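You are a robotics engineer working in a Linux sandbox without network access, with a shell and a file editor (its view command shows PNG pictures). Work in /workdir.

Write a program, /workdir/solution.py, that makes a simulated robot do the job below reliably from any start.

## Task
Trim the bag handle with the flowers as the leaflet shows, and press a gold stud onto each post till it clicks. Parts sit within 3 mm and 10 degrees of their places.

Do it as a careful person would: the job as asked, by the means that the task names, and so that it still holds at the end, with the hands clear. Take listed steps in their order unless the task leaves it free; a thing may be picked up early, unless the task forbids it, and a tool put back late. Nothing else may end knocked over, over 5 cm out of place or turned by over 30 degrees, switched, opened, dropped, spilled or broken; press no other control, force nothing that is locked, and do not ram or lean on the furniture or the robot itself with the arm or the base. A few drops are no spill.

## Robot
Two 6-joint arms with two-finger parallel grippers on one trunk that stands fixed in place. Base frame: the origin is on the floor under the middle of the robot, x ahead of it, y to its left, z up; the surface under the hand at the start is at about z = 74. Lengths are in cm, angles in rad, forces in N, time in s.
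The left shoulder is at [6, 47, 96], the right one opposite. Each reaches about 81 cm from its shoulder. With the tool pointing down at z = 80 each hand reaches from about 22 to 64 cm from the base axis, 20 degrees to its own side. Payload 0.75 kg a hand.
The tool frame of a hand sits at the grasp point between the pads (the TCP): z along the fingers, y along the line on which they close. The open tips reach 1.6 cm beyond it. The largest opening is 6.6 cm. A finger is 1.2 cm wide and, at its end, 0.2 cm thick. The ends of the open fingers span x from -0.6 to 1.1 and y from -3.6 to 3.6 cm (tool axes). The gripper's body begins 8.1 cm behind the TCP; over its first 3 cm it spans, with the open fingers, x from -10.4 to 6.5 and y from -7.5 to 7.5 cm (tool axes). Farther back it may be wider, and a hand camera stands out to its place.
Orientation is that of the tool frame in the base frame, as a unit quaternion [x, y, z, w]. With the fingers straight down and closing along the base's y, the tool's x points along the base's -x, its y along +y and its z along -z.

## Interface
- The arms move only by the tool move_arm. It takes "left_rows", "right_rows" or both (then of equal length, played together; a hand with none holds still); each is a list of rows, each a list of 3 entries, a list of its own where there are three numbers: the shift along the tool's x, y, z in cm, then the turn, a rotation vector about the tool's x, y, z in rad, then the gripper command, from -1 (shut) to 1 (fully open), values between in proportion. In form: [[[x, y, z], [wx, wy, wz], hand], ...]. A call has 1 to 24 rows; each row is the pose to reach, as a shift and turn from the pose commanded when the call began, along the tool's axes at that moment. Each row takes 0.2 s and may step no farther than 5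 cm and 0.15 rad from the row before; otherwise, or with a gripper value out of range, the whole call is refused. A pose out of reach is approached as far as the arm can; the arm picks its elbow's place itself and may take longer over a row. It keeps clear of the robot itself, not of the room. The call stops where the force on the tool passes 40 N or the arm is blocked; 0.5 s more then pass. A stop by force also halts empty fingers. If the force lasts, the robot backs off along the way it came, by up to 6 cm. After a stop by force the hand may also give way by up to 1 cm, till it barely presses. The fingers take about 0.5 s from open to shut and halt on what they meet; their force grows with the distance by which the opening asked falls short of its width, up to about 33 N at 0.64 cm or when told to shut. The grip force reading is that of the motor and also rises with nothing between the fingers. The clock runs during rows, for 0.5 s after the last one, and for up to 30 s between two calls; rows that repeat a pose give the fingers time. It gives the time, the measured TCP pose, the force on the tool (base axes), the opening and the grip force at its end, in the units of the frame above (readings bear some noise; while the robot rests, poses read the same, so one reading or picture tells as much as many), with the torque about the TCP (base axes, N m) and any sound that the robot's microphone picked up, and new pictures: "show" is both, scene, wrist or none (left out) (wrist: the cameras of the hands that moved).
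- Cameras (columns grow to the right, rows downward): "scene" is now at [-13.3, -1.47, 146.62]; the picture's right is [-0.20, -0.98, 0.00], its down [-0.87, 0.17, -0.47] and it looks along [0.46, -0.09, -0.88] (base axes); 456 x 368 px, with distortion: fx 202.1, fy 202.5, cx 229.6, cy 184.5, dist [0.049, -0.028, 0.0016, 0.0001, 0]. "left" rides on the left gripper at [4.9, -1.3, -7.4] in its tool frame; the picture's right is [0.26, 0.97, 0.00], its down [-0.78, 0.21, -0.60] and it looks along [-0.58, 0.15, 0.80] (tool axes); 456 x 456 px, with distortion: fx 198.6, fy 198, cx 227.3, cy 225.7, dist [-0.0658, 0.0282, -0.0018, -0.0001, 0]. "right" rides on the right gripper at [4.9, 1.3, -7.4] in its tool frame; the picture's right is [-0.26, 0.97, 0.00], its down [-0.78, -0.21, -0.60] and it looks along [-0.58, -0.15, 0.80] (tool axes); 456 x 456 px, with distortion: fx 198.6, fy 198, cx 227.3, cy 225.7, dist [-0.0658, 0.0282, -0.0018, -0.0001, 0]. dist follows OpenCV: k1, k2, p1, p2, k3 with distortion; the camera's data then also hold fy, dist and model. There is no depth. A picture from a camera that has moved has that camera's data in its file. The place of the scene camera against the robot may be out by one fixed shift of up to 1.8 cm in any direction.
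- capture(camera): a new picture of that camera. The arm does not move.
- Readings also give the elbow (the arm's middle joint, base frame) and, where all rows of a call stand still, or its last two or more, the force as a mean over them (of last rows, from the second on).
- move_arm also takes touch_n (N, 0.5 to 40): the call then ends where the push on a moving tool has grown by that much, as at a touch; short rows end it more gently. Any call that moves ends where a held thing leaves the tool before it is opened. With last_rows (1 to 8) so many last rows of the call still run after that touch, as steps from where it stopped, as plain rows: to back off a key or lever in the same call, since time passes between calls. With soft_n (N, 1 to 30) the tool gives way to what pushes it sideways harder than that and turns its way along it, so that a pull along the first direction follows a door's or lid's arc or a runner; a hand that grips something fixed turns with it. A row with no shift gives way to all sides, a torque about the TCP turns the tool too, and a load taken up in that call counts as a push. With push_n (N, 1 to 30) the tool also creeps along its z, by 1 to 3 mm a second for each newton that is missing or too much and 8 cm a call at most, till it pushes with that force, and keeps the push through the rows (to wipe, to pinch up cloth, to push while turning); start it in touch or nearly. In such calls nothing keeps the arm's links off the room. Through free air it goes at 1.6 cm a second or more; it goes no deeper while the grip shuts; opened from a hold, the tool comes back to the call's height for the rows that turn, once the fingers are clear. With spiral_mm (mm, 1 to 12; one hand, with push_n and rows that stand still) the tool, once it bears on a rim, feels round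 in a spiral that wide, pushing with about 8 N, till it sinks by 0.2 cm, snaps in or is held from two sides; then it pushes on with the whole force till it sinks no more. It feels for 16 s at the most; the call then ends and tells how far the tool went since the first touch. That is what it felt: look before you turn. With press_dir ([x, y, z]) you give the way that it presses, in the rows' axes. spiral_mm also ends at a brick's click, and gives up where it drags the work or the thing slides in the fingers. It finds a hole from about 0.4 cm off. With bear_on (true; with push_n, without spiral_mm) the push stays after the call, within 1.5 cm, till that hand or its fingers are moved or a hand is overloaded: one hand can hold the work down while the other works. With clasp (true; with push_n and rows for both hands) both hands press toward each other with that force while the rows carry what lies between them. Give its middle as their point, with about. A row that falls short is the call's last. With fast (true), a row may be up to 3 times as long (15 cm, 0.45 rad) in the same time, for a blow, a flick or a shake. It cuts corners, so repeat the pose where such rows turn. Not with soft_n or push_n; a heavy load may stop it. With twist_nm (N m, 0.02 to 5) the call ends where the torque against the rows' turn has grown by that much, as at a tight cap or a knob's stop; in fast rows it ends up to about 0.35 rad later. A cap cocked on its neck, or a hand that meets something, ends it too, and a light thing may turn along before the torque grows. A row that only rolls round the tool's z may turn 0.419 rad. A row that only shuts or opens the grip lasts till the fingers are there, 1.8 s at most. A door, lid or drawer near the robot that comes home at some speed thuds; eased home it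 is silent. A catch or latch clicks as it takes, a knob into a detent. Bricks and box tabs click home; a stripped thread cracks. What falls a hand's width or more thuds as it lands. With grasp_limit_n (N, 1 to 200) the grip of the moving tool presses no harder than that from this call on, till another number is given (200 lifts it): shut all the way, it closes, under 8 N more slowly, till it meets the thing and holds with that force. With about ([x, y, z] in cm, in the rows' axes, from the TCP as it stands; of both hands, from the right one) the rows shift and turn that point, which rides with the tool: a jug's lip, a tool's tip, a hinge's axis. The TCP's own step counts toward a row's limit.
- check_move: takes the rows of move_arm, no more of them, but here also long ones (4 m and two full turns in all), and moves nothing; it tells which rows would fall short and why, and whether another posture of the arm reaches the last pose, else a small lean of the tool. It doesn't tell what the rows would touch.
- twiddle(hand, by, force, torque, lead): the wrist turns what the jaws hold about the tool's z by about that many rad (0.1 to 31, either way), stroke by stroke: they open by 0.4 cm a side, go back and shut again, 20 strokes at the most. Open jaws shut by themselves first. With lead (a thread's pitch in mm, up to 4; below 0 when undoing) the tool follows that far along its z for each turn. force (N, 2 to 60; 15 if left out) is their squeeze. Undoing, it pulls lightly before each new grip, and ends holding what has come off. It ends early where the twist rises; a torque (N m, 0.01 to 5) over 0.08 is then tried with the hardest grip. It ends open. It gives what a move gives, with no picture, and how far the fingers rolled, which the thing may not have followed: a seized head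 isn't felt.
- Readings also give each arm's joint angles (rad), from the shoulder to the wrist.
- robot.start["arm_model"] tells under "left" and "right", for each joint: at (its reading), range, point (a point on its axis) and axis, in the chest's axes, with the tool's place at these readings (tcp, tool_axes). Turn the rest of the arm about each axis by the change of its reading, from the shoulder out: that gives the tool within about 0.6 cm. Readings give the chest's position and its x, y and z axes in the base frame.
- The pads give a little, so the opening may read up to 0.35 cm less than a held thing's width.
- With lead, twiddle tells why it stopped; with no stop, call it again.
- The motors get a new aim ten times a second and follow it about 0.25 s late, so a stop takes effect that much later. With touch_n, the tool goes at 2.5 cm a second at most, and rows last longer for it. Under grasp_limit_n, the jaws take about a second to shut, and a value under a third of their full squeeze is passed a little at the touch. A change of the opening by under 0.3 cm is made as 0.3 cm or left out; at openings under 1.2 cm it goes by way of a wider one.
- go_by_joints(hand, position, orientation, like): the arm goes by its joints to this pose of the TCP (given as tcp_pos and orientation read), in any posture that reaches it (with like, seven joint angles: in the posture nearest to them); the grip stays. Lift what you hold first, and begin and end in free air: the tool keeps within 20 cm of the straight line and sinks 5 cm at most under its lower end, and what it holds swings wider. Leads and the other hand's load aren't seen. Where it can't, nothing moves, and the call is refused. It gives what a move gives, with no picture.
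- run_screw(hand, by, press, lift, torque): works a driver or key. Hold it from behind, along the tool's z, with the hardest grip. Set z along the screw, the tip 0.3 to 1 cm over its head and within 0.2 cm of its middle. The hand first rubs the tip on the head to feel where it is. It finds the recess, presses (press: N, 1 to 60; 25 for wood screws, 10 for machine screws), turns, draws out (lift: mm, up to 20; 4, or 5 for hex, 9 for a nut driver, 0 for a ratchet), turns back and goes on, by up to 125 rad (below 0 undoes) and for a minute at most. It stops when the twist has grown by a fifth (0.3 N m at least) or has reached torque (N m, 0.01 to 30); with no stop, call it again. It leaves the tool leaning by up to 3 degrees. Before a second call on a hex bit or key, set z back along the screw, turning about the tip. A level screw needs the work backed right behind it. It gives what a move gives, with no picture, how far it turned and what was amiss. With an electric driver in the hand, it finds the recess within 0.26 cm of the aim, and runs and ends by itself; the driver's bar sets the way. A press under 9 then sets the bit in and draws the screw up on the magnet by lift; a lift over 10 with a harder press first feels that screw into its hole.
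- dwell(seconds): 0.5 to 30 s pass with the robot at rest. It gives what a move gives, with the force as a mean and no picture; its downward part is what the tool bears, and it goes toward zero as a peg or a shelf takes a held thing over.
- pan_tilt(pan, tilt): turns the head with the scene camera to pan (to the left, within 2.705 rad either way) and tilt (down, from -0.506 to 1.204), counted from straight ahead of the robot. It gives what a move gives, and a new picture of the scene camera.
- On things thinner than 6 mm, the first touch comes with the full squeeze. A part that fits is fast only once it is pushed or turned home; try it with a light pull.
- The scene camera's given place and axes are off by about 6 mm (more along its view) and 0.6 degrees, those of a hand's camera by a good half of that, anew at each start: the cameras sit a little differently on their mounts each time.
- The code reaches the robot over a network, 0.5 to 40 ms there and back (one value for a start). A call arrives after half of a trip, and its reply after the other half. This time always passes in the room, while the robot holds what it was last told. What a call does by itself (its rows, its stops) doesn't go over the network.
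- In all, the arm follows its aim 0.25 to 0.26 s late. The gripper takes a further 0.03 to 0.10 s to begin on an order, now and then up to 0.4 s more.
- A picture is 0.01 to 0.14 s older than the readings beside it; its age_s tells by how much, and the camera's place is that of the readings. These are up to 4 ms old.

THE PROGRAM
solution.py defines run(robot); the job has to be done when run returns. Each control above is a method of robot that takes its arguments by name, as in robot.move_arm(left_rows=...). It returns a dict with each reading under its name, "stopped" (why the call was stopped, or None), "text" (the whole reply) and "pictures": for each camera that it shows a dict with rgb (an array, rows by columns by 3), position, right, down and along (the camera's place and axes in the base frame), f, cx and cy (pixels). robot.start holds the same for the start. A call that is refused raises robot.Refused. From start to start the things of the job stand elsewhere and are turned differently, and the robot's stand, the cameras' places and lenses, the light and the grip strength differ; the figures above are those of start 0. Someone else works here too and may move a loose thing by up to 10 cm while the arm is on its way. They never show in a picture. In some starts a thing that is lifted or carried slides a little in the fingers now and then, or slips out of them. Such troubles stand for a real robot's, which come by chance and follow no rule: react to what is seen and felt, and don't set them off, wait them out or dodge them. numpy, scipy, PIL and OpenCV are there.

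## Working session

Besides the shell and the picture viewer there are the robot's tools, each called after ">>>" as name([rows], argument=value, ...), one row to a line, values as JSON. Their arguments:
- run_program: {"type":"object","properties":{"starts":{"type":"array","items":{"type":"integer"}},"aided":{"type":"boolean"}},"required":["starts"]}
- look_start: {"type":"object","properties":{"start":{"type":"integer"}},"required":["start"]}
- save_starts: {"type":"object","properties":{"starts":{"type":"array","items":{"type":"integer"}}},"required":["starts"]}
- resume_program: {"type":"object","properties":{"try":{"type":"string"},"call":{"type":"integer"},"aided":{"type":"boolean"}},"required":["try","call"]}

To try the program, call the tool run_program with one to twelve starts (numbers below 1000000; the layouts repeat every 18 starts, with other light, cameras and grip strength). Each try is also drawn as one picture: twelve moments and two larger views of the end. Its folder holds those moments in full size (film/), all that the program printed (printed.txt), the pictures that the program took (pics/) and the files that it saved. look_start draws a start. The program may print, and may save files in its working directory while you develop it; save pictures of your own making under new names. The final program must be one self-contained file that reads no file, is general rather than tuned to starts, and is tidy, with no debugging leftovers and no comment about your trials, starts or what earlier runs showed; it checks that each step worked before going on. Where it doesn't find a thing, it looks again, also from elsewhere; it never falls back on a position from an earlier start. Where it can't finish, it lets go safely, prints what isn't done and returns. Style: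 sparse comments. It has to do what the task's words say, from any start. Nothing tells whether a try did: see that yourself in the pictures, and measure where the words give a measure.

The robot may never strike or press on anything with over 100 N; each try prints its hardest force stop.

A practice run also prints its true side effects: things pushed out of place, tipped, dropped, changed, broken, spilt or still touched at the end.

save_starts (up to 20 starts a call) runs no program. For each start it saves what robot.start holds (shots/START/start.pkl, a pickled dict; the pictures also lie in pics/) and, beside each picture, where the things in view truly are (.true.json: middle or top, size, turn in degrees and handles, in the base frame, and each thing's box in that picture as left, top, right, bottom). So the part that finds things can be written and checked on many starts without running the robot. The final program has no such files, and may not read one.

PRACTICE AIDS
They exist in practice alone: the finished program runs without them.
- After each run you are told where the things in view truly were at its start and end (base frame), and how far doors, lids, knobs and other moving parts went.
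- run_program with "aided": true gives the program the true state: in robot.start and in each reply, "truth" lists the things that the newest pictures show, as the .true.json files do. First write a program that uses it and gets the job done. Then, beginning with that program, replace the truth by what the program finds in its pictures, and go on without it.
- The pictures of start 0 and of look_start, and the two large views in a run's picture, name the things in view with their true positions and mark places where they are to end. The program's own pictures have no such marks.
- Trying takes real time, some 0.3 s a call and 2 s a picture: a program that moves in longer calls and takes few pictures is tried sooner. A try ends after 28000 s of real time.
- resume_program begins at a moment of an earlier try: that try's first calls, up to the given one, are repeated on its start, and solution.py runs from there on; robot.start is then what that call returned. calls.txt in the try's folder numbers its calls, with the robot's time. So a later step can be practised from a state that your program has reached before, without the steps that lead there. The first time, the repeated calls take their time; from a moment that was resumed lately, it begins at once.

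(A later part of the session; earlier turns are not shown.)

```bash
cd /workdir; ls; wc -l src/*.py dev/*.py; cat mk.sh; cat src/g_job.py
```

```text
__pycache__
base.py
cal1.py
cal2.py
cal3.py
cal4.py
cam.py
col.py
dev
fing.pkl
fing.py
fing2.py
fing3.py
kin.py
lay.pkl
lib.py
mk.sh
mont.py
pics
pics.py
plot.py
replay.py
runs
shots
solution.py
src
src_old
src_v2
src_v3
start0
sub.py
t1.py
t2.py
t_crop.py
t_det.py
t_det2.py
t_dome.py
t_fall.py
t_fing.py
t_fing2.py
t_fp.py
t_fr.py
t_fr2.py
t_hand.py
t_held.py
t_inhand.py
t_lay.py
t_lay2.py
t_lead.py
t_open.py
t_ov.py
t_plan.py
t_rect.py
t_sat.py
t_slip.py
t_sum.py
t_trunk.py
t_yaw.py
tr.sh
up.py
v
   72 src/a_geom.py
  141 src/b_view.py
  218 src/c_model.py
  180 src/d_arm.py
  165 src/e_find.py
  135 src/f_plan.py
  534 src/g_job.py
   42 dev/drops.py
   74 dev/exp1.py
   24 dev/exp2.py
   90 dev/exp3.py
   17 dev/exp4.py
   38 dev/grips.py
  157 dev/hooks.py
   22 dev/probe.py
   24 dev/slips.py
   48 dev/spiral.py
 1981 total
#!/bin/bash
cd /workdir; cat src/*.py "$@" > solution.py; python3 -m py_compile solution.py


# ---------------------------------------------------------------- the job

# The leaflet's colours, from the ring to the red tab.
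COLOURS = {'large': ('pink', 'blue', 'white', 'purple', 'yellow'), 'small': ('white', 'yellow', 'red', 'pink', 'blue')}
RELEASE = {'large': 0.3, 'small': 0.8, 'stud': 0.85}
DITHER = [(0, 0, 0), (0, 0, 0), (0, 0.15, 0), (0, -0.15, 0), (0.15, 0, 0), (-0.15, 0, 0)]
WIGGLE = [(r * np.cos(40 * r), r * np.sin(40 * r), 1.05) for r in np.linspace(0.08, 0.35, 16)] + [(0, 0, 0.9)]
CARRY = 78.2
FORCES = (26, 30, 34)
STUD_TOP = 2.25
SWEEP = [(x, y, TABLE) for x in (30, 44, 58) for y in (-32, -11, 10, 31, 52)]
ACROSS = [(0, y, 0) for y in (0, -1.4, 1.4)]
WIDE = [(x, y, 0) for x in (0, -2, 2) for y in (0, -2, 2)]
FAR, NEAR = (40, 30, 20, 12, 8, 8, 5, 3, 2, 2, 2), (8, 6, 4, 3, 2, 2)


class Thing:
    def __init__(self, form, pose):
        self.form, self.pose = form, pose

    def is_near(self, other, distance):
        return other.pose is not None and norm((other.pose - self.pose)[:2, 3]) < distance


class Part(Thing):
    def __init__(self, kind, colour, pose=None):
        super().__init__(FORMS[kind][0], pose)
        self.kind, self.colour = kind, colour
        self.seated, self.lost, self.turn = False, False, 0.0
        self.failed, self.votes = [], 0

    def settle(self, fit):
        """Takes the one of a fit's like poses that is nearest to what it had."""
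        poses = fit.place @ fit.form.turns
        self.form, self.pose = fit.form, poses[np.argmax(poses[:, :3, 0] @ self.pose[:3, 0])]

    def __str__(self):
        return 'a gold stud' if self.kind == 'stud' else 'the %s %s flower' % (self.kind, self.colour)


class Job:
    def __init__(self, robot):
        self.robot = robot
        self.arms = [Arm(robot, 'left'), Arm(robot, 'right')]
        self.flowers = [Part(kind, colour) for kind in COLOURS for colour in COLOURS[kind]]
        self.studs, self.spots, self.fixtures = [], [], []
        self.stacks = [[] for _ in range(5)]
        self.posts, self.room = {}, None
        self.shift = np.zeros(3)
        self.grip = None

    # ---- looking

    def use(self, arm):
        for other in self.arms:
            if other is not arm:
                other.park()

    def overview(self, pan=0.0):
        self.use(None)
        picture = self.robot.pan_tilt(pan=pan, tilt=0.93)['pictures']['scene']
        view = View(picture, table_colour(picture['rgb'].astype(float)))
        view.pose[:3, 3] += self.shift
        return view

    def look(self, point, arms, distance, tilts=(0.1, 0.3, 0.5, 0.7), unlike=None):
        """A hand camera's picture of a point, from the easiest pose and from another side than an earlier one."""
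        poses = np.vstack([frame(point) @ turns_of(12) @ leaning(tilt) @ frame((0, 0, -distance)) for tilt in tilts])
        alike = 0 if unlike is None else poses[:, :3, 1] @ unlike.arm.pose[:3, 1]
        strains = [worst(self.room.strain(arm, poses), 0.95 * ramp(alike, 0.2, 0.9)) for arm in arms]
        arm, strain = min(zip(arms, strains), key=lambda pair: pair[1].min())
        if strain.min() > 1.1:
            return None
        self.use(arm)
        arm.rise()
        arm.move(poses[strain.argmin()], opening=None if self.grip else OPEN, show='wrist')
        return arm.view()

    def survey(self):
        for arm in self.arms:
            arm.park()
            arm.resync()
        for pan in (0.0, 0.25, -0.25):
            view = self.overview(pan)
            handle = find_handle(view)
            if handle is not None:
                break
        else:
            raise Trouble('the handle was not found')
        self.room = Room(handle, find_back(view, handle))
        for arm in self.arms[::-1]:
            self.study_handle(arm)
        self.shift = np.mean([(posts[2] - handle)[:3, 3] for posts in self.posts.values()], axis=0) * (1, 1, 0)
        view.pose[:3, 3] += self.shift
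        handle = frame(self.shift) @ handle
        self.room = Room(handle, find_back(view, handle))
        self.spots = find_spots(view)
        self.studs = [Part('stud', 'gold', frame(point)) for point in self.candidates(view, Part('stud', 'gold'))[:5]]
        for group in (self.flowers[:5], self.flowers[5:]):
            found = [points[0] for points in (self.candidates(view, part) for part in group) if points]
            for part in group if found else ():
                part.pose = frame(np.median(found, axis=0))
                part.pose = frame((self.candidates(view, part, 14) + [part.pose[:3, 3]])[0])
        self.fixtures = [Thing(POST_FORM, handle @ post_pose(k)) for k in range(5)]

    def study_handle(self, arm):
        self.posts[arm] = posts = [self.room.handle @ post_pose(k) for k in range(5)]
        for index in sorted(range(5), key=lambda k: norm((posts[k] - arm.base)[:3, 3]))[:3]:
            view = self.look(posts[index][:3, 3], [arm], 14)
            if view is not None and self.sight_handle(view, index, WIDE):
                self.posts[arm] = [posts[index] @ inv(post_pose(index)) @ post_pose(k) for k in range(5)]
                return
        raise Trouble('the %s hand does not see the handle' % arm.side)

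    def sight_handle(self, view, index, offsets=()):
        """Corrects where the arm has a post; with offsets, from several rough guesses."""
        guess = self.posts[view.arm][index]
        fits = [fit_handle(view, guess @ frame(offset), index, self.stacks, [1, 1, 1, 0.04, 0.04, 0.04], FAR) for offset in offsets]
        fits = fits or [fit_handle(view, guess, index, self.stacks, [0.2, 0.2, 0.2, 0.01, 0.01, 0.01], NEAR)]
        fit = max(fits, key=lambda fit: fit.hits)
        if fit.hits < (70 if offsets is WIDE else 40 if offsets else 25):
            return False
        self.posts[view.arm][index] = fit.place
        return True

    def sight_post(self, view, index, first):
        if not self.sight_handle(view, index, ACROSS if first else ()):
            self.study_handle(view.arm)
            raise Snag('the handle is lost from sight')
        return self.posts[view.arm][index]

    def watch(self, index, distance=8):
        """A picture of a post, by a hand that is there already or else from the easiest pose."""
        for arm in self.arms:
            post = self.posts[arm][index]
            if norm((arm.pose - post)[:3, 3]) < 4:
                arm.move(raised(arm.pose, 3), shift=1, free=False, show='wrist')
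                view = arm.view()
                break
        else:
            view = self.look(post[:3, 3], self.arms, distance, (0.1, 0.3, 0.5, 0.7, 0.85))
        if view is None:
            raise Snag('post %d cannot be looked at' % (index + 1))
        self.sight_post(view, index, True)
        return view

    def is_on_post(self, view, part, index):
        """Whether the picture shows a part on the post; notes how it is turned."""
        form = FORMS[part.kind][0]
        seat = raised(self.posts[view.arm][index], SEAT[part.kind])
        if form is STUD:
            fit = fit_part(view, form, 'gold', raised(seat, 0.1), [0.1, 0.1, 0.1, 1e-4, 1e-4, 1e-4], NEAR[2:])
        else:
            fit = fit_part(view, form, part.colour, with_petal(view, form, part.colour, seat), [0.15, 0.15, 0.4, 0.05, 0.05, 0.15], NEAR)
        miss = untwist(inv(seat) @ fit.place)
        if fit.share < 0.35 or norm(miss[:2]) > 0.3 or abs(miss[2]) > 0.3:
            return False
        part.form, part.pose, part.turn = form, fit.place, wrap(miss[5], 2 * np.pi / form.count)
        return True

    def others(self, part):
        return [other for other in self.flowers + self.studs + self.fixtures if other.pose is not None and not part.is_near(other, 0.9)]

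    def candidates(self, view, part, within=np.inf):
        """Places at which the picture may show the part, the likeliest first."""
        if part.kind == 'stud':
            found = find_studs(view, self.room.handle, TABLE if part.pose is None else part.pose[2, 3])
        else:
            found = find_flowers(view, part.form.radius, part.colour, PEG if part.pose is None else part.pose[2, 3])
        known = [(other.pose[:3, 3], other.form.radius + 0.5) for other in self.flowers + self.studs
                 if other is not part and other.colour == part.colour and other.pose is not None and (other.seated or other.kind == 'large')]
        if part.colour == 'red':
            known.append((apply(self.room.handle, (17, 0, 0)), 3))
        ranked = []
        for score, point in found:
            away = 0 if part.pose is None else norm((point - part.pose[:3, 3])[:2])
            behind = point[0] > min(np.interp(point[1], GRID[0, :, 1], self.room.back), 74) or point[1] < -44
            if away < within and not behind and all(norm((point - place)[:2]) > radius for place, radius in known):
                ranked.append((away / 20 - score, len(ranked), point))
        return [point for _, _, point in sorted(ranked)]

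    def sight(self, view, part, within):
        """Finds a part in a hand camera's picture and notes its pose; for a lost one, pictures vote on how it lies."""
        for point in self.candidates(view, part, within)[:4]:
            if part.lost:
                fits = fits_fallen(view, part.kind, part.colour, point)
            else:
                fits = [fit_loose(view, part.form, part.colour, frame(point, part.pose[:3, :3]), 0.05)]
            scores = np.array([fit.match + 0.3 * fit.place[2, 2] + 0.03 * (fit.form is STUD) for fit in fits])
            if is_sound(fits[scores.argmax()]):
                if part.lost:
                    part.votes = scores = part.votes + scores
                part.settle(fits[scores.argmax()])
                return True
        return False

    def places(self, part):
        """Where to look for a part: where it last was, where the head sees the like, and all over the table."""
        last = self.room.handle[:3, 3] if part.pose is None else part.pose[:3, 3]
        if part.pose is not None:
            yield last
        view = self.overview()
        self.spots = find_spots(view)
        yield from self.candidates(view, part)[:3]
        yield from sorted(SWEEP, key=lambda point: norm(point - last))

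    def search(self, part):
        """Finds a lost part, and sees from near and aslant how it lies."""
        part.lost = True
        for point in self.places(part):
            part.pose, part.votes = frame((point[0], point[1], TABLE + 0.5)), 0
            view = self.look(part.pose[:3, 3], self.arms, 14)
            if view is not None and self.sight(view, part, 20):
                view, seen, part.votes = None, [], 0
                for _ in range(2 if part.kind == 'stud' else 1):
                    view = self.look(part.pose[:3, 3], self.arms, 5, (0.45, 0.6, 0.75), view)
                    seen += [] if view is None else [self.sight(view, part, 2.5)]
                if any(seen) or not seen:
                    part.lost = False
                    return
        raise Trouble('%s was not found' % part)

    # ---- choosing

    def holds(self, part):
        on_top = part.form is SMALL and any(part.is_near(other, 2.5) for other in self.flowers[:5])
        return ON_TOP if on_top else HOLDS[part.form]

    def clear_spots(self, others):
        return [frame(spot) for spot in self.spots
                if all(norm((other.pose[:3, 3] - spot)[:2]) > other.form.radius + 4 for other in others)]

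    def onward(self, part, start, index, arms, others=(), failed=()):
        """The easiest grip that takes a part straight to its post or, if it lies wrong, turns it over."""
        grips = []
        for arm in arms:
            if part.form in FLIPS:
                grips += [Grip(self.room, arm, FLIPS[part.form], start, spot @ turns_of(24), others, failed)
                          for spot in self.clear_spots(self.others(part))[:4]]
            else:
                seat = raised(self.posts[arm][index], SEAT[part.kind])
                holds = self.holds(part) if start is part.pose else HOLDS[part.form]
                grips.append(Grip(self.room, arm, holds, start, seat @ part.form.turns, others, failed))
                grips[-1].seat = inv(seat) @ grips[-1].goal
        if not grips:
            raise Trouble('there is no room to turn %s over' % part)
        return easiest(grips)

    def choose(self, part, index, arms):
        """A grip that gets the part on or, where that is too awkward, to a clear spot on the way."""
        others = self.others(part)
        best = self.onward(part, part.pose, index, arms, others, part.failed)
        least = best.strain - 0.12
        for spot in self.clear_spots(others)[:5] if best.strain > 0.8 else ():
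            for goals in spot @ (turns_of(8)[:, None] if part.form is STUD_LYING else turns_of(24)[None]):
                for arm in arms:
                    first = Grip(self.room, arm, self.holds(part), part.pose, goals, others, part.failed)
                    if first.strain < least:
                        strain = worst(first.strain, self.onward(part, first.goal, index, self.arms).strain)
                        if strain < least:
                            best, least = first, strain - 0.05
        return best

    # ---- handling

    def home_in(self, arm, goal, aim, heights, tolerance):
        """Comes down over a goal that is measured anew in each picture."""
        for step, height in enumerate(heights + heights[-1:] * 3):
            arm.move(raised(goal, height), show='wrist')
            if step and arm.pose[2, 3] > goal[2, 3] + height + 0.5:
                raise Snag('something is in the way')
            goal = aim(arm.view(), step == 0)
            miss = (arm.pose - raised(goal, height))[:3, 3]
            if step >= len(heights) - 1 and norm(miss[:2]) < tolerance and abs(miss[2]) < 0.15:
                break

    def approach(self, part, index):
        """Brings the best hand near enough to see a part and its neighbours; gives the grip for it."""
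        if part.lost or part.pose is None:
            self.search(part)
        grip = self.choose(part, index, self.arms)
        arm, before = grip.arm, Thing(part.form, part.pose)
        stands = np.array([raised(part.pose @ grip.tool @ frame((0, 0, -back)), up) for back, up in ((10, 0), (6, 4), (4, 7))])
        self.use(arm)
        arm.rise()
        arm.move(stands[np.argmin(self.room.strain(arm, stands) + (0, 0.15, 0.3))], opening=OPEN, show='wrist')
        view = arm.view()
        if not self.sight(view, part, 14) or not part.is_near(before, 3):
            part.lost = True
            raise Snag('%s has moved' % part)
        for other in self.flowers + self.studs:
            if other is not part and part.is_near(other, 8) and not (other.seated or other.lost or other.kind == part.kind == 'stud'):
                self.sight(view, other, 4)
        return self.choose(part, index, [arm])

    def take(self, part, index):
        def aim(view, first):
            turn = [1e-4, 1e-4, 0.1 if part.form is STUD_LYING else 1e-4] if part.kind == 'stud' else [0.04, 0.04, 0.1]
            fit = fit_part(view, part.form, part.colour, part.pose, [0.7 if first else 0.3] * 3 + turn, (16, 12) * first + NEAR)
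            if fit.share > (0.6 if first else 0.35):
                part.pose = fit.place
            elif not (first and self.sight(view, part, 3)):
                raise Snag('%s is lost from sight' % part)
            return part.pose @ grip.tool

        grip = self.approach(part, index)
        arm = grip.arm
        part.failed.append(part.pose @ grip.tool)
        arm.grip = 2 * grip.holds.opening / OPEN - 1
        try:
            self.home_in(arm, part.pose @ grip.tool, aim, [4.5, 1.8, 0.5, 0], 0.15)
        except Snag:
            part.lost = True
            raise
        grip.tool, grip.part = inv(part.pose) @ arm.pose, part
        if part.pose[2, 3] > TABLE + 0.9 and part.kind != 'stud':
            self.fixtures.append(Thing(PEG_FORM, raised(part.pose, -0.8)))
        self.grip = grip
        arm.fingers(0, grasp_limit_n=200 if part.kind == 'stud' else 20)
        self.check_hold()
        arm.move(raised(arm.pose, max(CARRY - part.pose[2, 3], 2)), shift=0.7, free=False, show='wrist')
        self.sight_held(arm.view(), True)
        part.failed.clear()

    def is_held(self):
        return abs(self.grip.arm.opening - self.grip.holds.width) < (0.2 if self.grip.part.kind == 'stud' else 0.6)

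    def check_hold(self):
        if not self.is_held():
            raise Snag('%s is not in the fingers' % self.grip.part)

    def sight_held(self, view, first):
        grip, part = self.grip, self.grip.part
        self.check_hold()
        slide = 0.3 if first else 0.15
        sigma = [slide, 0.1, slide] + ([0.01, 0.03, 1e-4] if part.kind == 'stud' else [0.05, 0.05, 0.08])
        fit = fit_part(view, part.form, part.colour, grip.arm.pose @ inv(grip.tool), sigma, (12,) * first + NEAR)
        if fit.share > 0.45:
            grip.tool = inv(fit.place) @ grip.arm.pose
        part.pose = grip.arm.pose @ inv(grip.tool)

    def let_go(self, gap):
        grip, self.grip = self.grip, None
        grip.part.pose = grip.arm.pose @ inv(grip.tool)
        grip.arm.fingers(min(max(grip.arm.opening, grip.holds.width) + gap, OPEN))

    def lay_down(self):
        """Sets the held part down on a clear spot of the table, turned over if the grip is meant for that."""
        grip, arm, part = self.grip, self.grip.arm, self.grip.part
        others = self.others(part)
        turns = level((0, 0, 0), yaw_of(grip.goal))[None] if part.form is STUD_LYING and not grip.roll else turns_of(24)
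        for spot in sorted(self.clear_spots(others), key=lambda spot: norm((spot - grip.goal)[:3, 3])):
            tip = tipped(part.form, grip.tool, grip.roll) if grip.roll else np.eye(4)
            hovers, ends = raised(spot @ turns @ grip.tool, CARRY - TABLE), spot @ turns @ tip @ grip.tool
            strain = worst(self.room.strain(arm, hovers), self.room.strain(arm, ends), self.room.crowding(ends, arm.opening + 1.5, others))
            if strain.min() < 1.3:
                arm.move(hovers[strain.argmin()], show='wrist')
                view = arm.view()
                self.sight_held(view, True)
                if is_clear(view, spot[:3, 3], part):
                    end = spot @ turns[strain.argmin()] @ tip @ grip.tool
                    if grip.roll:
                        arm.move(raised(end, 3))
                    arm.move(raised(end, 1.0))
                    arm.move(raised(end, -0.2), shift=0.4, free=False)
                    self.check_hold()
                    self.let_go(1.5)
                    part.lost |= bool(grip.roll)
                    arm.rise()
                    return
        self.spots = find_spots(self.overview())
        raise Snag('there is no clear spot for %s' % part)

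    def thread(self, index):
        """Lowers the held part over its post and lets go."""
        grip, arm, part = self.grip, self.grip.arm, self.grip.part

        def goal():
            return self.posts[arm][index] @ frame(dither) @ grip.seat @ grip.tool

        def aim(view, first):
            self.sight_held(view, first)
            self.sight_post(view, index, first)
            if not arm.reaches(raised(goal(), RELEASE[part.kind] + 0.2)):
                grip.seat = None
                raise Snag('post %d is out of reach with this grip' % (index + 1))
            return goal()

        def where():
            return (inv(self.posts[arm][index]) @ part.pose)[:3, 3]

        def is_on(*path):
            arm.move(*path, shift=0.3, free=False, show='wrist')
            aim(arm.view(), False)
            return where()[2] < POST_HEIGHT - 0.2 and norm(where()[:2]) < 0.35

        dither = DITHER[0]
        arm.move(raised(goal(), 3.6), show='wrist')
        aim(arm.view(), True)
        for dither in DITHER:
            self.home_in(arm, goal(), lambda view, _: aim(view, False), [2.5, 1.9], 0.08)
            if is_on(raised(goal(), 0.9)) or is_on(*[frame(offset) @ goal() for offset in WIGGLE]):
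                if is_on(raised(arm.pose, RELEASE[part.kind] - where()[2])):
                    self.let_go(1.1 if part.kind == 'stud' else 0.7)
                    return
        grip.seat, part.lost = None, True
        raise Snag('%s missed its post' % part)

    def is_pressed(self, arm, index, force):
        """Pushes a stud home with the fingertips."""
        tips = (turns_of(24)[:, None] @ holding([tilt for tilt in TILTS if tilt >= 0], STUD_TOP, STUD_TOP + 0.05)).reshape(-1, 4, 4)
        poses = self.posts[arm][index] @ tips
        turn = Rotation.from_matrix((inv(arm.pose) @ poses)[:, :3, :3]).magnitude()
        tip = tips[np.argmin(self.room.strain(arm, poses, 0.05) + 0.3 * turn)]
        arm.fingers(0.6)
        self.home_in(arm, self.posts[arm][index] @ tip, lambda view, first: self.sight_post(view, index, first) @ tip, [1.2, 0.4], 0.08)
        arm.clicked = False
        arm.press(self.posts[arm][index] @ tip, force)
        return arm.clicked

    def straighten(self, part, index):
        """Grips a flower on its post and turns it to where it belongs."""
        seat = level(SEAT[part.kind] * UP, part.turn)
        grip = easiest(Grip(self.room, arm, self.holds(part), self.posts[arm][index] @ seat, self.posts[arm][index] @ part.form.turns,
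                            [other for other in self.others(part) if other.form in (LARGE, SMALL)]) for arm in self.arms)
        arm, tool = grip.arm, seat @ grip.tool
        self.use(arm)
        arm.rise()
        arm.grip = 2 * grip.holds.opening / OPEN - 1
        self.home_in(arm, self.posts[arm][index] @ tool, lambda view, first: self.sight_post(view, index, first) @ tool, [5, 2, 0.7, 0], 0.08)
        arm.fingers(0, grasp_limit_n=8)
        post = self.posts[arm][index]
        arm.move(post @ level(0.1 * UP, -part.turn) @ inv(post) @ arm.pose, shift=0.1, free=False)
        arm.fingers(min(max(arm.opening, grip.holds.width) + 0.7, OPEN))

    def recover(self):
        """Gets clear after a snag; keeps a part that is still held."""
        try:
            if self.grip is not None and not self.is_held():
                self.grip.part.lost = True
                self.let_go(1.0)
            for arm in self.arms:
                arm.rise()
        except Snag:
            pass

    def mount(self, part, index):
        forces = iter(FORCES + FORCES[-1:] * 30)
        for _ in range(30):
            try:
                if self.grip is None:
                    if self.fixtures[index].is_near(part, 2.5):
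                        view = self.watch(index)
                        if self.is_on_post(view, part, index):
                            part.lost = False
                            if part.kind != 'stud' or self.is_pressed(view.arm, index, next(forces)):
                                part.seated = True
                                self.stacks[index].append(part)
                                return
                            continue
                        part.lost = True
                    self.take(part, index)
                if self.grip.seat is None:
                    self.lay_down()
                else:
                    self.thread(index)
            except Snag:
                self.recover()
        raise Trouble('%s would not go onto post %d' % (part, index + 1))

    def true_up(self, index, limit):
        """Looks at the flowers on a post, and straightens those that are turned by more than the limit."""
        for attempt in range(8):
            try:
                view = self.watch(index, 8 + attempt)
                seen = [self.is_on_post(view, part, index) for part in self.stacks[index][:2]]
                askew = [part for part in self.stacks[index][:2] if abs(part.turn) > np.radians(limit)]
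                if not all(seen):
                    raise Snag('a flower is not seen on its post')
                if not askew:
                    return True
                self.straighten(askew[0], index)
            except Snag:
                self.recover()
        return False

    def next_stud(self):
        """A loose stud and an open post that suit each other."""
        studs = [part for part in self.studs if not part.seated]
        posts = [index for index, stack in enumerate(self.stacks) if len(stack) < 3]
        if not studs:
            self.studs.append(Part('stud', 'gold'))
            return self.studs[-1], posts[0]
        strains = np.array([[self.onward(part, part.pose, index, self.arms, self.others(part)).strain
                             for index in posts] for part in studs])
        rows, columns = linear_sum_assignment(np.minimum(strains, 1.3) ** 2)
        row, column = min(zip(rows, columns), key=lambda pair: posts[pair[1]])
        return studs[row], posts[column]

    def work(self):
        self.survey()
        for layer in (self.flowers[:5], self.flowers[5:]):
            for index, part in enumerate(layer):
                self.mount(part, index)
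            for index in range(5)[::-1]:
                self.true_up(index, 4.5)
        for _ in self.stacks:
            self.mount(*self.next_stud())
        for index in range(5)[::-1]:
            if not self.true_up(index, 7):
                print('Not done: the flowers on post %d are not straight.' % (index + 1))

    def finish(self):
        """Puts down what is still held and takes the hands clear."""
        for _ in range(3):
            try:
                if self.grip is not None:
                    self.lay_down()
                self.use(None)
                return
            except Snag:
                self.recover()


def run(robot):
    job = Job(robot)
    try:
        job.work()
    except (Trouble, Snag) as trouble:
        studs = 5 - sum(part.seated for part in job.studs)
        print('Stopped: %s. Not done: %s.' % (trouble, ', '.join([str(part) for part in job.flowers if not part.seated] + ['%d studs' % studs])))
    job.finish()
```

```bash
cd /workdir; cat src/a_geom.py src/b_view.py src/c_model.py
```

```text
"""Trims the flower bag handle: five large flowers, five small flowers, five studs."""
import cv2
import numpy as np
from scipy.optimize import linear_sum_assignment
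from scipy.spatial.transform import Rotation

UP = np.array([0.0, 0.0, 1.0])


# ---------------------------------------------------------------- geometry

def rot(vector):
    return Rotation.from_rotvec(vector).as_matrix()


def rotvec(matrix):
    return Rotation.from_matrix(matrix).as_rotvec()


def frame(position=(0, 0, 0), axes=None):
    pose = np.eye(4)
    pose[:3, 3] = position
    if axes is not None:
        pose[:3, :3] = Rotation.from_matrix(axes).as_matrix()
    return pose


def level(position, yaw):
    return frame(position, rot(yaw * UP))


def turns_of(count):
    return np.array([level((0, 0, 0), 2 * np.pi * k / count) for k in range(count)])


def raised(pose, height):
    return frame(height * UP) @ pose


def inv(pose):
    back = np.eye(4)
    back[:3, :3] = pose[:3, :3].T
    back[:3, 3] = -pose[:3, :3].T @ pose[:3, 3]
    return back


def apply(pose, points):
    return np.asarray(points, float) @ pose[:3, :3].T + pose[:3, 3]


def twist(six):
    return frame(six[:3], rot(six[3:]))


def untwist(pose):
    return np.r_[pose[:3, 3], rotvec(pose[:3, :3])]


def yaw_of(pose):
    return np.arctan2(pose[1, 0] - pose[0, 1], pose[0, 0] + pose[1, 1])


def wrap(angle, period=2 * np.pi):
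    return (angle + period / 2) % period - period / 2


def norm(vector):
    return np.linalg.norm(vector, axis=-1)


def ramp(x, zero, one):
    return np.clip((x - zero) / (one - zero), 0, 1)


# ---------------------------------------------------------------- pictures

def table_colour(rgb):
    log = np.log(rgb + 4.0)
    red, blue = log[..., 0] - log[..., 1], log[..., 2] - log[..., 1]
    green = (red < -0.08) & (red > -0.5) & (blue < 0.04) & (blue > -0.35) & (rgb[..., 1] > 70)
    green &= rgb[..., 1] >= np.percentile(rgb[green, 1], 40)
    return np.median(rgb[green], axis=0)


class View:
    """A picture with its lens, its pose as read and colours balanced on the table top."""

    def __init__(self, picture, table):
        self.rgb = picture['rgb'].astype(np.float32)
        self.size = np.array(self.rgb.shape[1::-1])
        self.pose = frame(picture['position'], np.array([picture[k] for k in ('right', 'down', 'along')]).T)
        self.focal = np.array([picture['f'], picture.get('fy', picture['f'])], float)
        self.middle = np.array([picture['cx'], picture['cy']], float)
        self.dist = np.array(picture.get('dist', np.zeros(5)), float)
        self.white = np.log(table + 4.0) + (0.18, 0.0, 0.07)

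    def project(self, points):
        xy = np.clip(points[..., :2] / np.maximum(points[..., 2:], 0.2), -2.5, 2.5)
        x, y = xy[..., 0], xy[..., 1]
        k1, k2, p1, p2, k3 = self.dist
        r2 = x * x + y * y
        gain = 1 + np.minimum(r2, 3) * (k1 + np.minimum(r2, 3) * (k2 + np.minimum(r2, 3) * k3))
        bent = np.stack([x * gain + 2 * p1 * x * y + p2 * (r2 + 2 * x * x),
                         y * gain + 2 * p2 * x * y + p1 * (r2 + 2 * y * y)], -1)
        return bent * self.focal + self.middle

    def rays(self, pixels):
        pixels = np.asarray(pixels, float)
        rays = np.ones(pixels.shape[:-1] + (3,))
        rays[..., :2] = (pixels - self.middle) / self.focal
        for _ in range(8):
            rays[..., :2] += (pixels - self.project(rays)) / self.focal
        return rays

    def inside(self, pixels, margin=2):
        return np.all((pixels >= margin) & (pixels <= self.size - 1 - margin), axis=-1)

    def sample(self, pixels):
        grid = pixels.reshape(-1, pixels.shape[-2], 2).astype(np.float32)
        if not grid.size:
            return np.zeros(pixels.shape[:-1] + (3,), np.float32)
        return cv2.remap(self.rgb, grid, None, cv2.INTER_LINEAR).reshape(pixels.shape[:-1] + (3,))

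    def tones(self, rgb):
        log = np.log(rgb + 4.0) - self.white
        return log[..., 0] - log[..., 1], log[..., 2] - log[..., 1], log[..., 1], log.max(-1)

    def like(self, colour, rgb):
        """How much each colour sample looks like the named material, from 0 to 1."""
        red, blue, green, light = self.tones(rgb)
        lit = ramp(light, -1.5, -1.1)
        if colour == 'black':
            return ramp(light, -0.8, -1.2)
        if colour == 'pink':
            return lit * ramp(red, 0.15, 0.3) * ramp(blue - 0.2 * red, -0.05, 0.05) * ramp(red - blue, 0.0, 0.1)
        if colour == 'purple':
            return lit * ramp(red, 0.03, 0.15) * ramp(blue, 0.2, 0.35) * ramp(blue - red, 0.0, 0.1)
        if colour == 'blue':
            return lit * ramp(red, 0.0, -0.12) * ramp(blue, 0.1, 0.22)
        if colour == 'red':
            return lit * ramp(red, 0.45, 0.8) * ramp(blue + 0.3 * red, -0.1, 0.1) * ramp(blue - 0.22 * red, 0.05, -0.05)
        if colour == 'yellow':
            return lit * ramp(blue, -0.35, -0.6) * ramp(red + 0.33 * blue, 0.08, -0.03) * ramp(green, -0.9, -0.6)
        if colour == 'white':
            return ramp(light, -1.1, -0.7) * ramp(abs(red), 0.13, 0.06) * ramp(abs(blue), 0.14, 0.07)
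        if colour == 'table':
            return lit * ramp(red, -0.04, -0.12) * ramp(abs(blue + 0.08), 0.25, 0.15)
        if colour == 'wood':
            return lit * ramp(red, 0.0, 0.15) * ramp(blue, -0.2, -0.4)
        if colour == 'leather':
            return lit * ramp(red + 0.33 * blue, 0.18, 0.26) * ramp(blue + 0.2 * red, 0.0, -0.15)
        if colour == 'brass':
            return lit * ramp(red + 0.33 * blue, 0.28, 0.18) * ramp(blue, -0.3, -0.5)
        if colour == 'gold':
            return ramp(light, -1.8, -1.4) * ramp(red - 0.7 * blue, -0.05, 0.1) * ramp(red, 0.9, 0.7)
        raise ValueError(colour)

    def edges(self, pixels, normals, reach, inner, outer=None):
        """Looks along each normal for the step out of a material; gives its offset and a weight."""
        step, wing = 0.5, 5
        count = int(reach / step) + wing + 3
        offsets = step * np.arange(-count, count + 1)
        places = pixels[:, None] + offsets[:, None] * normals[:, None]
        rgb = self.sample(places)
        share = self.like(inner, rgb) - (self.like(outer, rgb) if outer else 0)
        if inner == 'gold':
            tones = np.stack(self.tones(rgb)[:3], -1) * (1, 1, 0.3)
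            share *= ramp(norm(tones - tones[:, -4:].mean(1, keepdims=True)), 0.1, 0.25)
        total = np.cumsum(share, axis=1)
        at = np.arange(wing + 3, len(offsets) - wing - 3)
        drop = (total[:, at - 1] - total[:, at - wing - 1] - total[:, at + wing] + total[:, at]) / wing
        drop /= 2 if outer else 1
        rows = np.arange(len(pixels))
        best = np.argmax(drop * (1 - 0.3 * (offsets[at] / reach) ** 2), axis=1)
        weight = ramp(drop[rows, best], 0.3, 0.7)
        best = at[best]
        near = best[:, None] + np.arange(-3, 4)
        slope = norm(rgb[rows[:, None], near + 1] - rgb[rows[:, None], near - 1])
        best = near[rows, np.argmax(slope * np.array([0.7, 0.85, 1, 1, 1, 0.85, 0.7]), axis=1)]
        strip = rgb[rows[:, None], best[:, None] + np.arange(-4, 5)]
        before, after = strip[:, :2].mean(1), strip[:, -2:].mean(1)
        contrast = norm(before - after)
        mix = np.einsum('nkc,nc->nk', strip - after[:, None], before - after) / (contrast[:, None] ** 2 + 1e-6)
        found = offsets[best] + step * (np.clip(mix[:, 1:-1], -0.2, 1.2).sum(1) - 3.5)
        weight *= ramp(contrast, 6, 25) * self.inside(pixels + found[:, None] * normals, 4)
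        if inner != 'black':
            weight *= 1 - ramp(self.tones(after)[3], -1.1, -1.5)
        return found, weight


def outline(view, pose, parts, directions=24):
    """Points and outward picture normals on the silhouette of a body made of convex parts."""
    angles = 2 * np.pi * np.arange(directions) / directions
    normals = np.stack([np.cos(angles), np.sin(angles)], 1)
    reach = view.project(apply(pose, parts)) @ normals.T
    points = np.take_along_axis(parts, reach.argmax(1)[..., None], 1).reshape(-1, 3)
    normals = np.tile(normals, (len(parts), 1))
    probe = (view.project(apply(pose, points)) + 1.5 * normals) @ normals[:directions].T
    free = ~np.all(probe[:, None] < reach.max(1)[None], axis=2).any(1)
    return points[free], normals[free]


def even_outline(view, pose, parts, count=48):
    """The same for one convex part, spaced evenly along its straight sides too."""
    pixels = view.project(apply(pose, parts[0]))
    order = cv2.convexHull(pixels.astype(np.float32), returnPoints=False)[:, 0]
    order = np.r_[order, order[0]]
    steps = np.diff(pixels[order], axis=0)
    run = np.r_[0, np.cumsum(norm(steps) + 1e-9)]
    at = np.interp(np.linspace(0, run[-1], count, endpoint=False), run, np.arange(len(run)))
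    points = np.stack([np.interp(at, np.arange(len(run)), axis) for axis in parts[0, order].T], 1)
    steps = steps[at.astype(int)]
    return points, steps[:, ::-1] * (1, -1) / (norm(steps)[:, None] + 1e-9)


# ---------------------------------------------------------------- shapes

def ring(radius, height, count=24):
    turn = np.linspace(0, 2 * np.pi, count, endpoint=False)
    return np.stack([radius * np.cos(turn), radius * np.sin(turn), 0 * turn + height], 1)


def flower_shape(petals, middle, length, width, egg, slope, height, thick):
    x, y, _ = ring(1, 0, 32).T
    rim = np.stack([length * x, width * y * (1 + egg * x), 0 * x], 1)
    petal = np.vstack([rim + thick / 2 * UP, rim - thick / 2 * UP]) @ rot([0, -slope, 0]).T + (middle, 0, height)
    parts = [petal @ rot(2 * np.pi * k / petals * UP).T for k in range(petals)]
    return np.array(parts + [np.vstack([ring(0.95, 0, 32), ring(0.95, 0.25, 32)])])


class Form:
    """A kind of part in one way of lying. The origin is under its middle; x runs along a petal or toward a lying stud's dome."""

    def __init__(self, shape, count, turn=(0, 0, 0)):
        self.shape = shape @ rot(turn).T
        self.shape -= (0.6 * (count == 1), 0, self.shape[..., 2].min())
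        self.count, self.turns = count, turns_of(count)
        self.radius, self.height = norm(self.shape[..., :2]).max(), self.shape[..., 2].max()


LARGE = Form(flower_shape(6, 1.667, 0.85, 0.927, 0.18, 0.298, 0.40, 0.153), 6)
SMALL = Form(flower_shape(5, 1.26, 0.512, 0.565, 0.15, 0.438, 0.32, 0.125), 5)
STUD = Form(np.vstack([ring(0.75, 0)] + [ring(0.75 * np.cos(a), 1.05 + 0.38 * np.sin(a)) for a in np.linspace(0, 1.5, 7)])[None], 24)
LARGE_OVER, SMALL_OVER, STUD_OVER = (Form(form.shape, form.count, (np.pi, 0, 0)) for form in (LARGE, SMALL, STUD))
STUD_LYING = Form(STUD.shape, 1, (0, np.pi / 2, 0))
PEG_FORM, POST_FORM = (Form(np.vstack([ring(radius, 0), ring(radius, 1.4)])[None], 24) for radius in (0.7, 0.2))
FORMS = {'large': (LARGE, LARGE_OVER), 'small': (SMALL, SMALL_OVER), 'stud': (STUD, STUD_LYING, STUD_OVER)}

# The handle's origin is the foot of the middle post; its x runs from the ring to the red tab.
POST_PITCH, POST_HEIGHT, STRAP_SIDE = 5.6, 1.4, 1.8
STITCH_ROW, STITCH_PITCH, STITCH_MIDDLE, STITCH_HALF = 1.40, 0.5, 0.0, 28
JIG_END, JIG_SIDE, JIG_TOP, JIG_FOOT = 20.45, 3.77, -0.51, -1.32


# Outlines of the open fingertips in the tool frame, with y toward the camera's side.
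OPEN, TIP_X, TIP_Z = 6.6, (-0.06, 0.96), 1.6
FINGERS = np.array([[(1.80, 4.70, -2.11), (0.96, 3.3, 1.6), (-0.06, 3.3, 1.6), (-0.55, 3.39, -0.58)],
                    [(1.71, -4.17, -1.51), (0.96, -3.3, 1.6), (-0.06, -3.3, 1.6), (-0.55, -3.34, -0.52)]])


def post_pose(index):
    return frame(((index - 2) * POST_PITCH, 0, 0))


# ---------------------------------------------------------------- fitting shapes to a picture

NUDGE = 1e-4
NUDGES = [twist(NUDGE * e) for e in np.eye(6)]


class Piece:
    """Something that is seen as part of a fit, with some play about its expected pose."""

    def __init__(self, measure, guess=None, play=(1e-4,) * 6):
        self.measure = measure
        self.pose = self.guess = np.eye(4) if guess is None else guess
        self.play = np.array(play, float)
        self.hits = self.share = self.match = 0


class Fit:
    """The pose of a group of pieces, from distances along picture normals."""

    def __init__(self, view, guess, sigma, pieces, reaches):
        self.view, self.pieces = view, pieces
        self.pose = self.guess = inv(view.pose) @ guess
        self.prior = 1 / np.concatenate([sigma] + [p.play for p in pieces]) ** 2
        for reach in reaches:
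            self.refine(reach)
        self.place = view.pose @ self.pose
        self.hits = sum(piece.hits for piece in pieces)

    def pixels(self, pose, points):
        return self.view.project(apply(pose, points))

    def refine(self, reach):
        data, slopes = [], []
        for k, piece in enumerate(self.pieces):
            whole = self.pose @ piece.pose
            points, normals, found, weight = piece.measure(self.view, whole, reach)
            start = self.pixels(whole, points)
            moved = [self.pose @ n @ piece.pose for n in NUDGES] + [whole @ n for n in NUDGES]
            block = np.stack([np.sum((self.pixels(m, points) - start) * normals, 1) / NUDGE for m in moved], 1)
            slope = np.zeros((len(points), len(self.prior)))
            slope[:, :6], slope[:, 6 * k + 6:6 * k + 12] = block[:, :6], block[:, 6:]
            slopes.append(slope)
            data.append((points, normals, np.sum(start * normals, 1) + found, weight * self.view.inside(start)))
        slopes, weights = np.vstack(slopes), np.concatenate([d[3] for d in data])
        spread = max(reach / 2.5, 0.6)
        for _ in range(4):
            misses = [target - np.sum(self.pixels(self.pose @ p.pose, points) * normals, 1)
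                      for p, (points, normals, target, _) in zip(self.pieces, data)]
            miss = np.concatenate(misses)
            trust = weights / (1 + (miss / spread) ** 2) ** 2 / max(spread, 1.0) ** 2
            away = np.concatenate([untwist(inv(b.guess) @ b.pose) for b in [self] + self.pieces])
            info = slopes.T @ (slopes * trust[:, None]) + np.diag(self.prior)
            step = np.linalg.solve(info, slopes.T @ (trust * miss) - self.prior * away).reshape(-1, 6)
            for body, six in zip([self] + self.pieces, step):
                body.pose = body.pose @ twist(six)
        self.sigma = np.sqrt(np.diag(np.linalg.inv(info))[:6])
        for piece, left, d in zip(self.pieces, misses, data):
            piece.hits = int(np.sum((d[3] > 0.15) & (abs(left) < 1.0)))
            piece.share = piece.hits / max(len(left), 1)
            piece.match = np.sum(ramp(d[3], 0, 0.3) * np.exp(-(left / 0.8) ** 2)) / max(len(left), 1)


def silhouette(parts, colour):
    def measure(view, pose, reach):
        points, normals = (outline if len(parts) > 1 else even_outline)(view, pose, parts)
        return (points, normals) + view.edges(view.project(apply(pose, points)), normals, reach, colour)
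    return measure


def crosswise(view, pose, points, along):
    """Unit picture normals of lines that run through the points."""
    tangent = view.project(apply(pose, points + 0.01 * along)) - view.project(apply(pose, points))
    return np.stack([tangent[:, 1], -tangent[:, 0]], 1) / (norm(tangent)[:, None] + 1e-9)


def jig_edges(view, pose, reach):
    eye = inv(pose)[:3, 3]
    corners = np.array([(-1, -1, 0), (1, -1, 0), (1, 1, 0), (-1, 1, 0)]) * (JIG_END, JIG_SIDE, 0)
    points, normals = [], []
    for a, b in zip(corners, np.roll(corners, -1, 0)):
        along = (b - a) / norm(b - a)
        out = np.cross(along, UP)
        line = a + np.arange(0.5, norm(b - a), 0.7)[:, None] * along
        line += UP * (JIG_FOOT if (eye - a) @ out > 0 else JIG_TOP)
        normal = crosswise(view, pose, line, along)
        inward = view.project(apply(pose, line * (0.99, 0.95, 1) + 0.1 * UP * (line[0, 2] < JIG_TOP))) - view.project(apply(pose, line))
        points.append(line)
        normals.append(normal * -np.sign(np.sum(inward * normal, 1))[:, None])
    points, normals = np.vstack(points), np.vstack(normals)
    found, weight = view.edges(view.project(apply(pose, points)), normals, reach, 'wood', 'table')
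    return points, normals, found, 0.3 * weight * (apply(pose, points)[:, 2] > 1)


def stitches(view, pose, reach):
    """The two rows of white stitches: their offset across the strap and, close to the fit, along it."""
    x_axis, y_axis = np.eye(3)[:2]
    centres = np.array([(STITCH_MIDDLE + k * STITCH_PITCH, side * STITCH_ROW, 0)
                        for side in (-1, 1) for k in range(-STITCH_HALF, STITCH_HALF + 1)])
    centres = centres[(apply(pose, centres)[:, 2] > 1) & view.inside(view.project(apply(pose, centres)), 8)]
    start = view.project(apply(pose, centres))
    across, along = crosswise(view, pose, centres, x_axis), crosswise(view, pose, centres, y_axis)
    inward = view.project(apply(pose, centres * (1, 0.9, 1))) - start
    scale = np.sum(inward * across, 1) / (0.1 * STITCH_ROW)
    across, scale = across * np.sign(scale)[:, None], abs(scale) + 1e-6
    inward = inward / (0.1 * STITCH_ROW * scale[:, None])
    period = (view.project(apply(pose, centres + 0.01 * x_axis)) - start) * (STITCH_PITCH / 0.01)

    wing = np.clip(np.round(0.2 * scale / 0.5), 4, 10).astype(int)
    count = int(2 * min(reach, 8))
    offsets = 0.5 * np.arange(-count - 14, count + 15)
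    phase = np.arange(-8, 8) / 8 + 1 / 16
    taper = np.cos(np.pi * phase / 2) ** 2
    rgb = view.sample((start[:, None, None] + offsets[:, None, None] * inward[:, None, None]
                       + phase[:, None] * period[:, None, None]).reshape(len(centres), len(offsets) * 16, 2))
    rgb = rgb.reshape(len(centres), len(offsets), 16, 3)
    pale = rgb[..., 2] + 0.5 * rgb[..., 1]
    profile = pale @ taper / taper.sum()
    leather = view.like('leather', rgb) @ taper / taper.sum()
    rows, at = np.arange(len(centres))[:, None], np.arange(14, len(offsets) - 14)
    inner, outer = at + wing[:, None], at - wing[:, None]
    ridge = (profile[:, at] - np.maximum(profile[rows, inner], profile[rows, outer])) / (profile[rows, inner] + 20)
    ridge *= ramp(leather[rows, inner + 2], 0.6, 0.9)
    best = at[np.argmax(ridge, axis=1)][:, None]
    weight = ramp(ridge.max(1, initial=0), 0.1, 0.4)
    near = best + np.arange(-3, 4)
    mass = np.maximum(profile[rows, near] - np.maximum(profile[rows, near[:, :1]], profile[rows, near[:, -1:]]), 0) + 1e-6
    shift = np.sum(mass * offsets[near], 1) / mass.sum(1)

    line = pale[rows, near[:, 2:5]].mean(1)
    wave = (line - (line @ taper / taper.sum())[:, None]) @ (taper * np.exp(2j * np.pi * phase)) / taper.sum()
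    slide = np.angle(wave) / (2 * np.pi) * np.sum(period * along, 1)
    crisp = ramp(abs(wave) / (line.mean(1) + 20), 0.04, 0.12) * ramp(norm(period), 3, 5) * (reach < 3)
    return (np.vstack([centres, centres]), np.vstack([across, along]), np.r_[shift, slide],
            2 * np.r_[weight, weight * crisp])


def finger_edges(view, pose, reach):
    points, normals = [], []
    for corners in FINGERS * (1, np.sign(inv(pose)[1, 3]), 1):
        middle = view.project(apply(pose, corners.mean(0)))
        for a, b in zip(corners, corners[1:]):
            along = (b - a) / norm(b - a)
            line = a + np.arange(0.2, norm(b - a) - 0.15, 0.15)[:, None] * along
            normal = crosswise(view, pose, line, along)
            points.append(line)
            normals.append(normal * np.sign((view.project(apply(pose, line)) - middle) @ normal[0])[:, None])
    points, normals = np.vstack(points), np.vstack(normals)
    return (points, normals) + view.edges(view.project(apply(pose, points)), normals, reach, 'black')


def bare_post(view, pose, reach):
    """Where along the strap a post stands, from its yellow against the leather."""
    x_axis = np.eye(3)[0]
    points = np.array([0.45, 0.6, 0.75, 0.9, 1.05])[:, None] * UP
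    start = view.project(apply(pose, points))
    sideways = view.project(apply(pose, points + 0.01 * x_axis)) - start
    normals = crosswise(view, pose, points, UP)
    scale = np.sum(sideways * normals, 1) / 0.01
    offsets = 0.05 * np.arange(-46, 47)
    rgb = view.sample(view.project(apply(pose, points[:, None] + offsets[:, None] * x_axis)))
    shine = cv2.blur(view.like('brass', rgb).astype(np.float32), (7, 1))
    leather = cv2.blur(view.like('leather', rgb).astype(np.float32), (7, 1))
    score = shine[:, 12:-12] * np.minimum(leather[:, :-24], leather[:, 24:])
    score *= abs(offsets[12:-12] * scale[:, None]) < reach + 4
    near = abs(np.arange(score.shape[1]) - score.argmax(1)[:, None]) <= 6
    shift = (score * near) @ offsets[12:-12] / (np.sum(score * near, 1) + 1e-6)
    return points, normals, shift * scale, ramp(score.max(1), 0.15, 0.5) * (1 if reach > 2 else 0.2)
```

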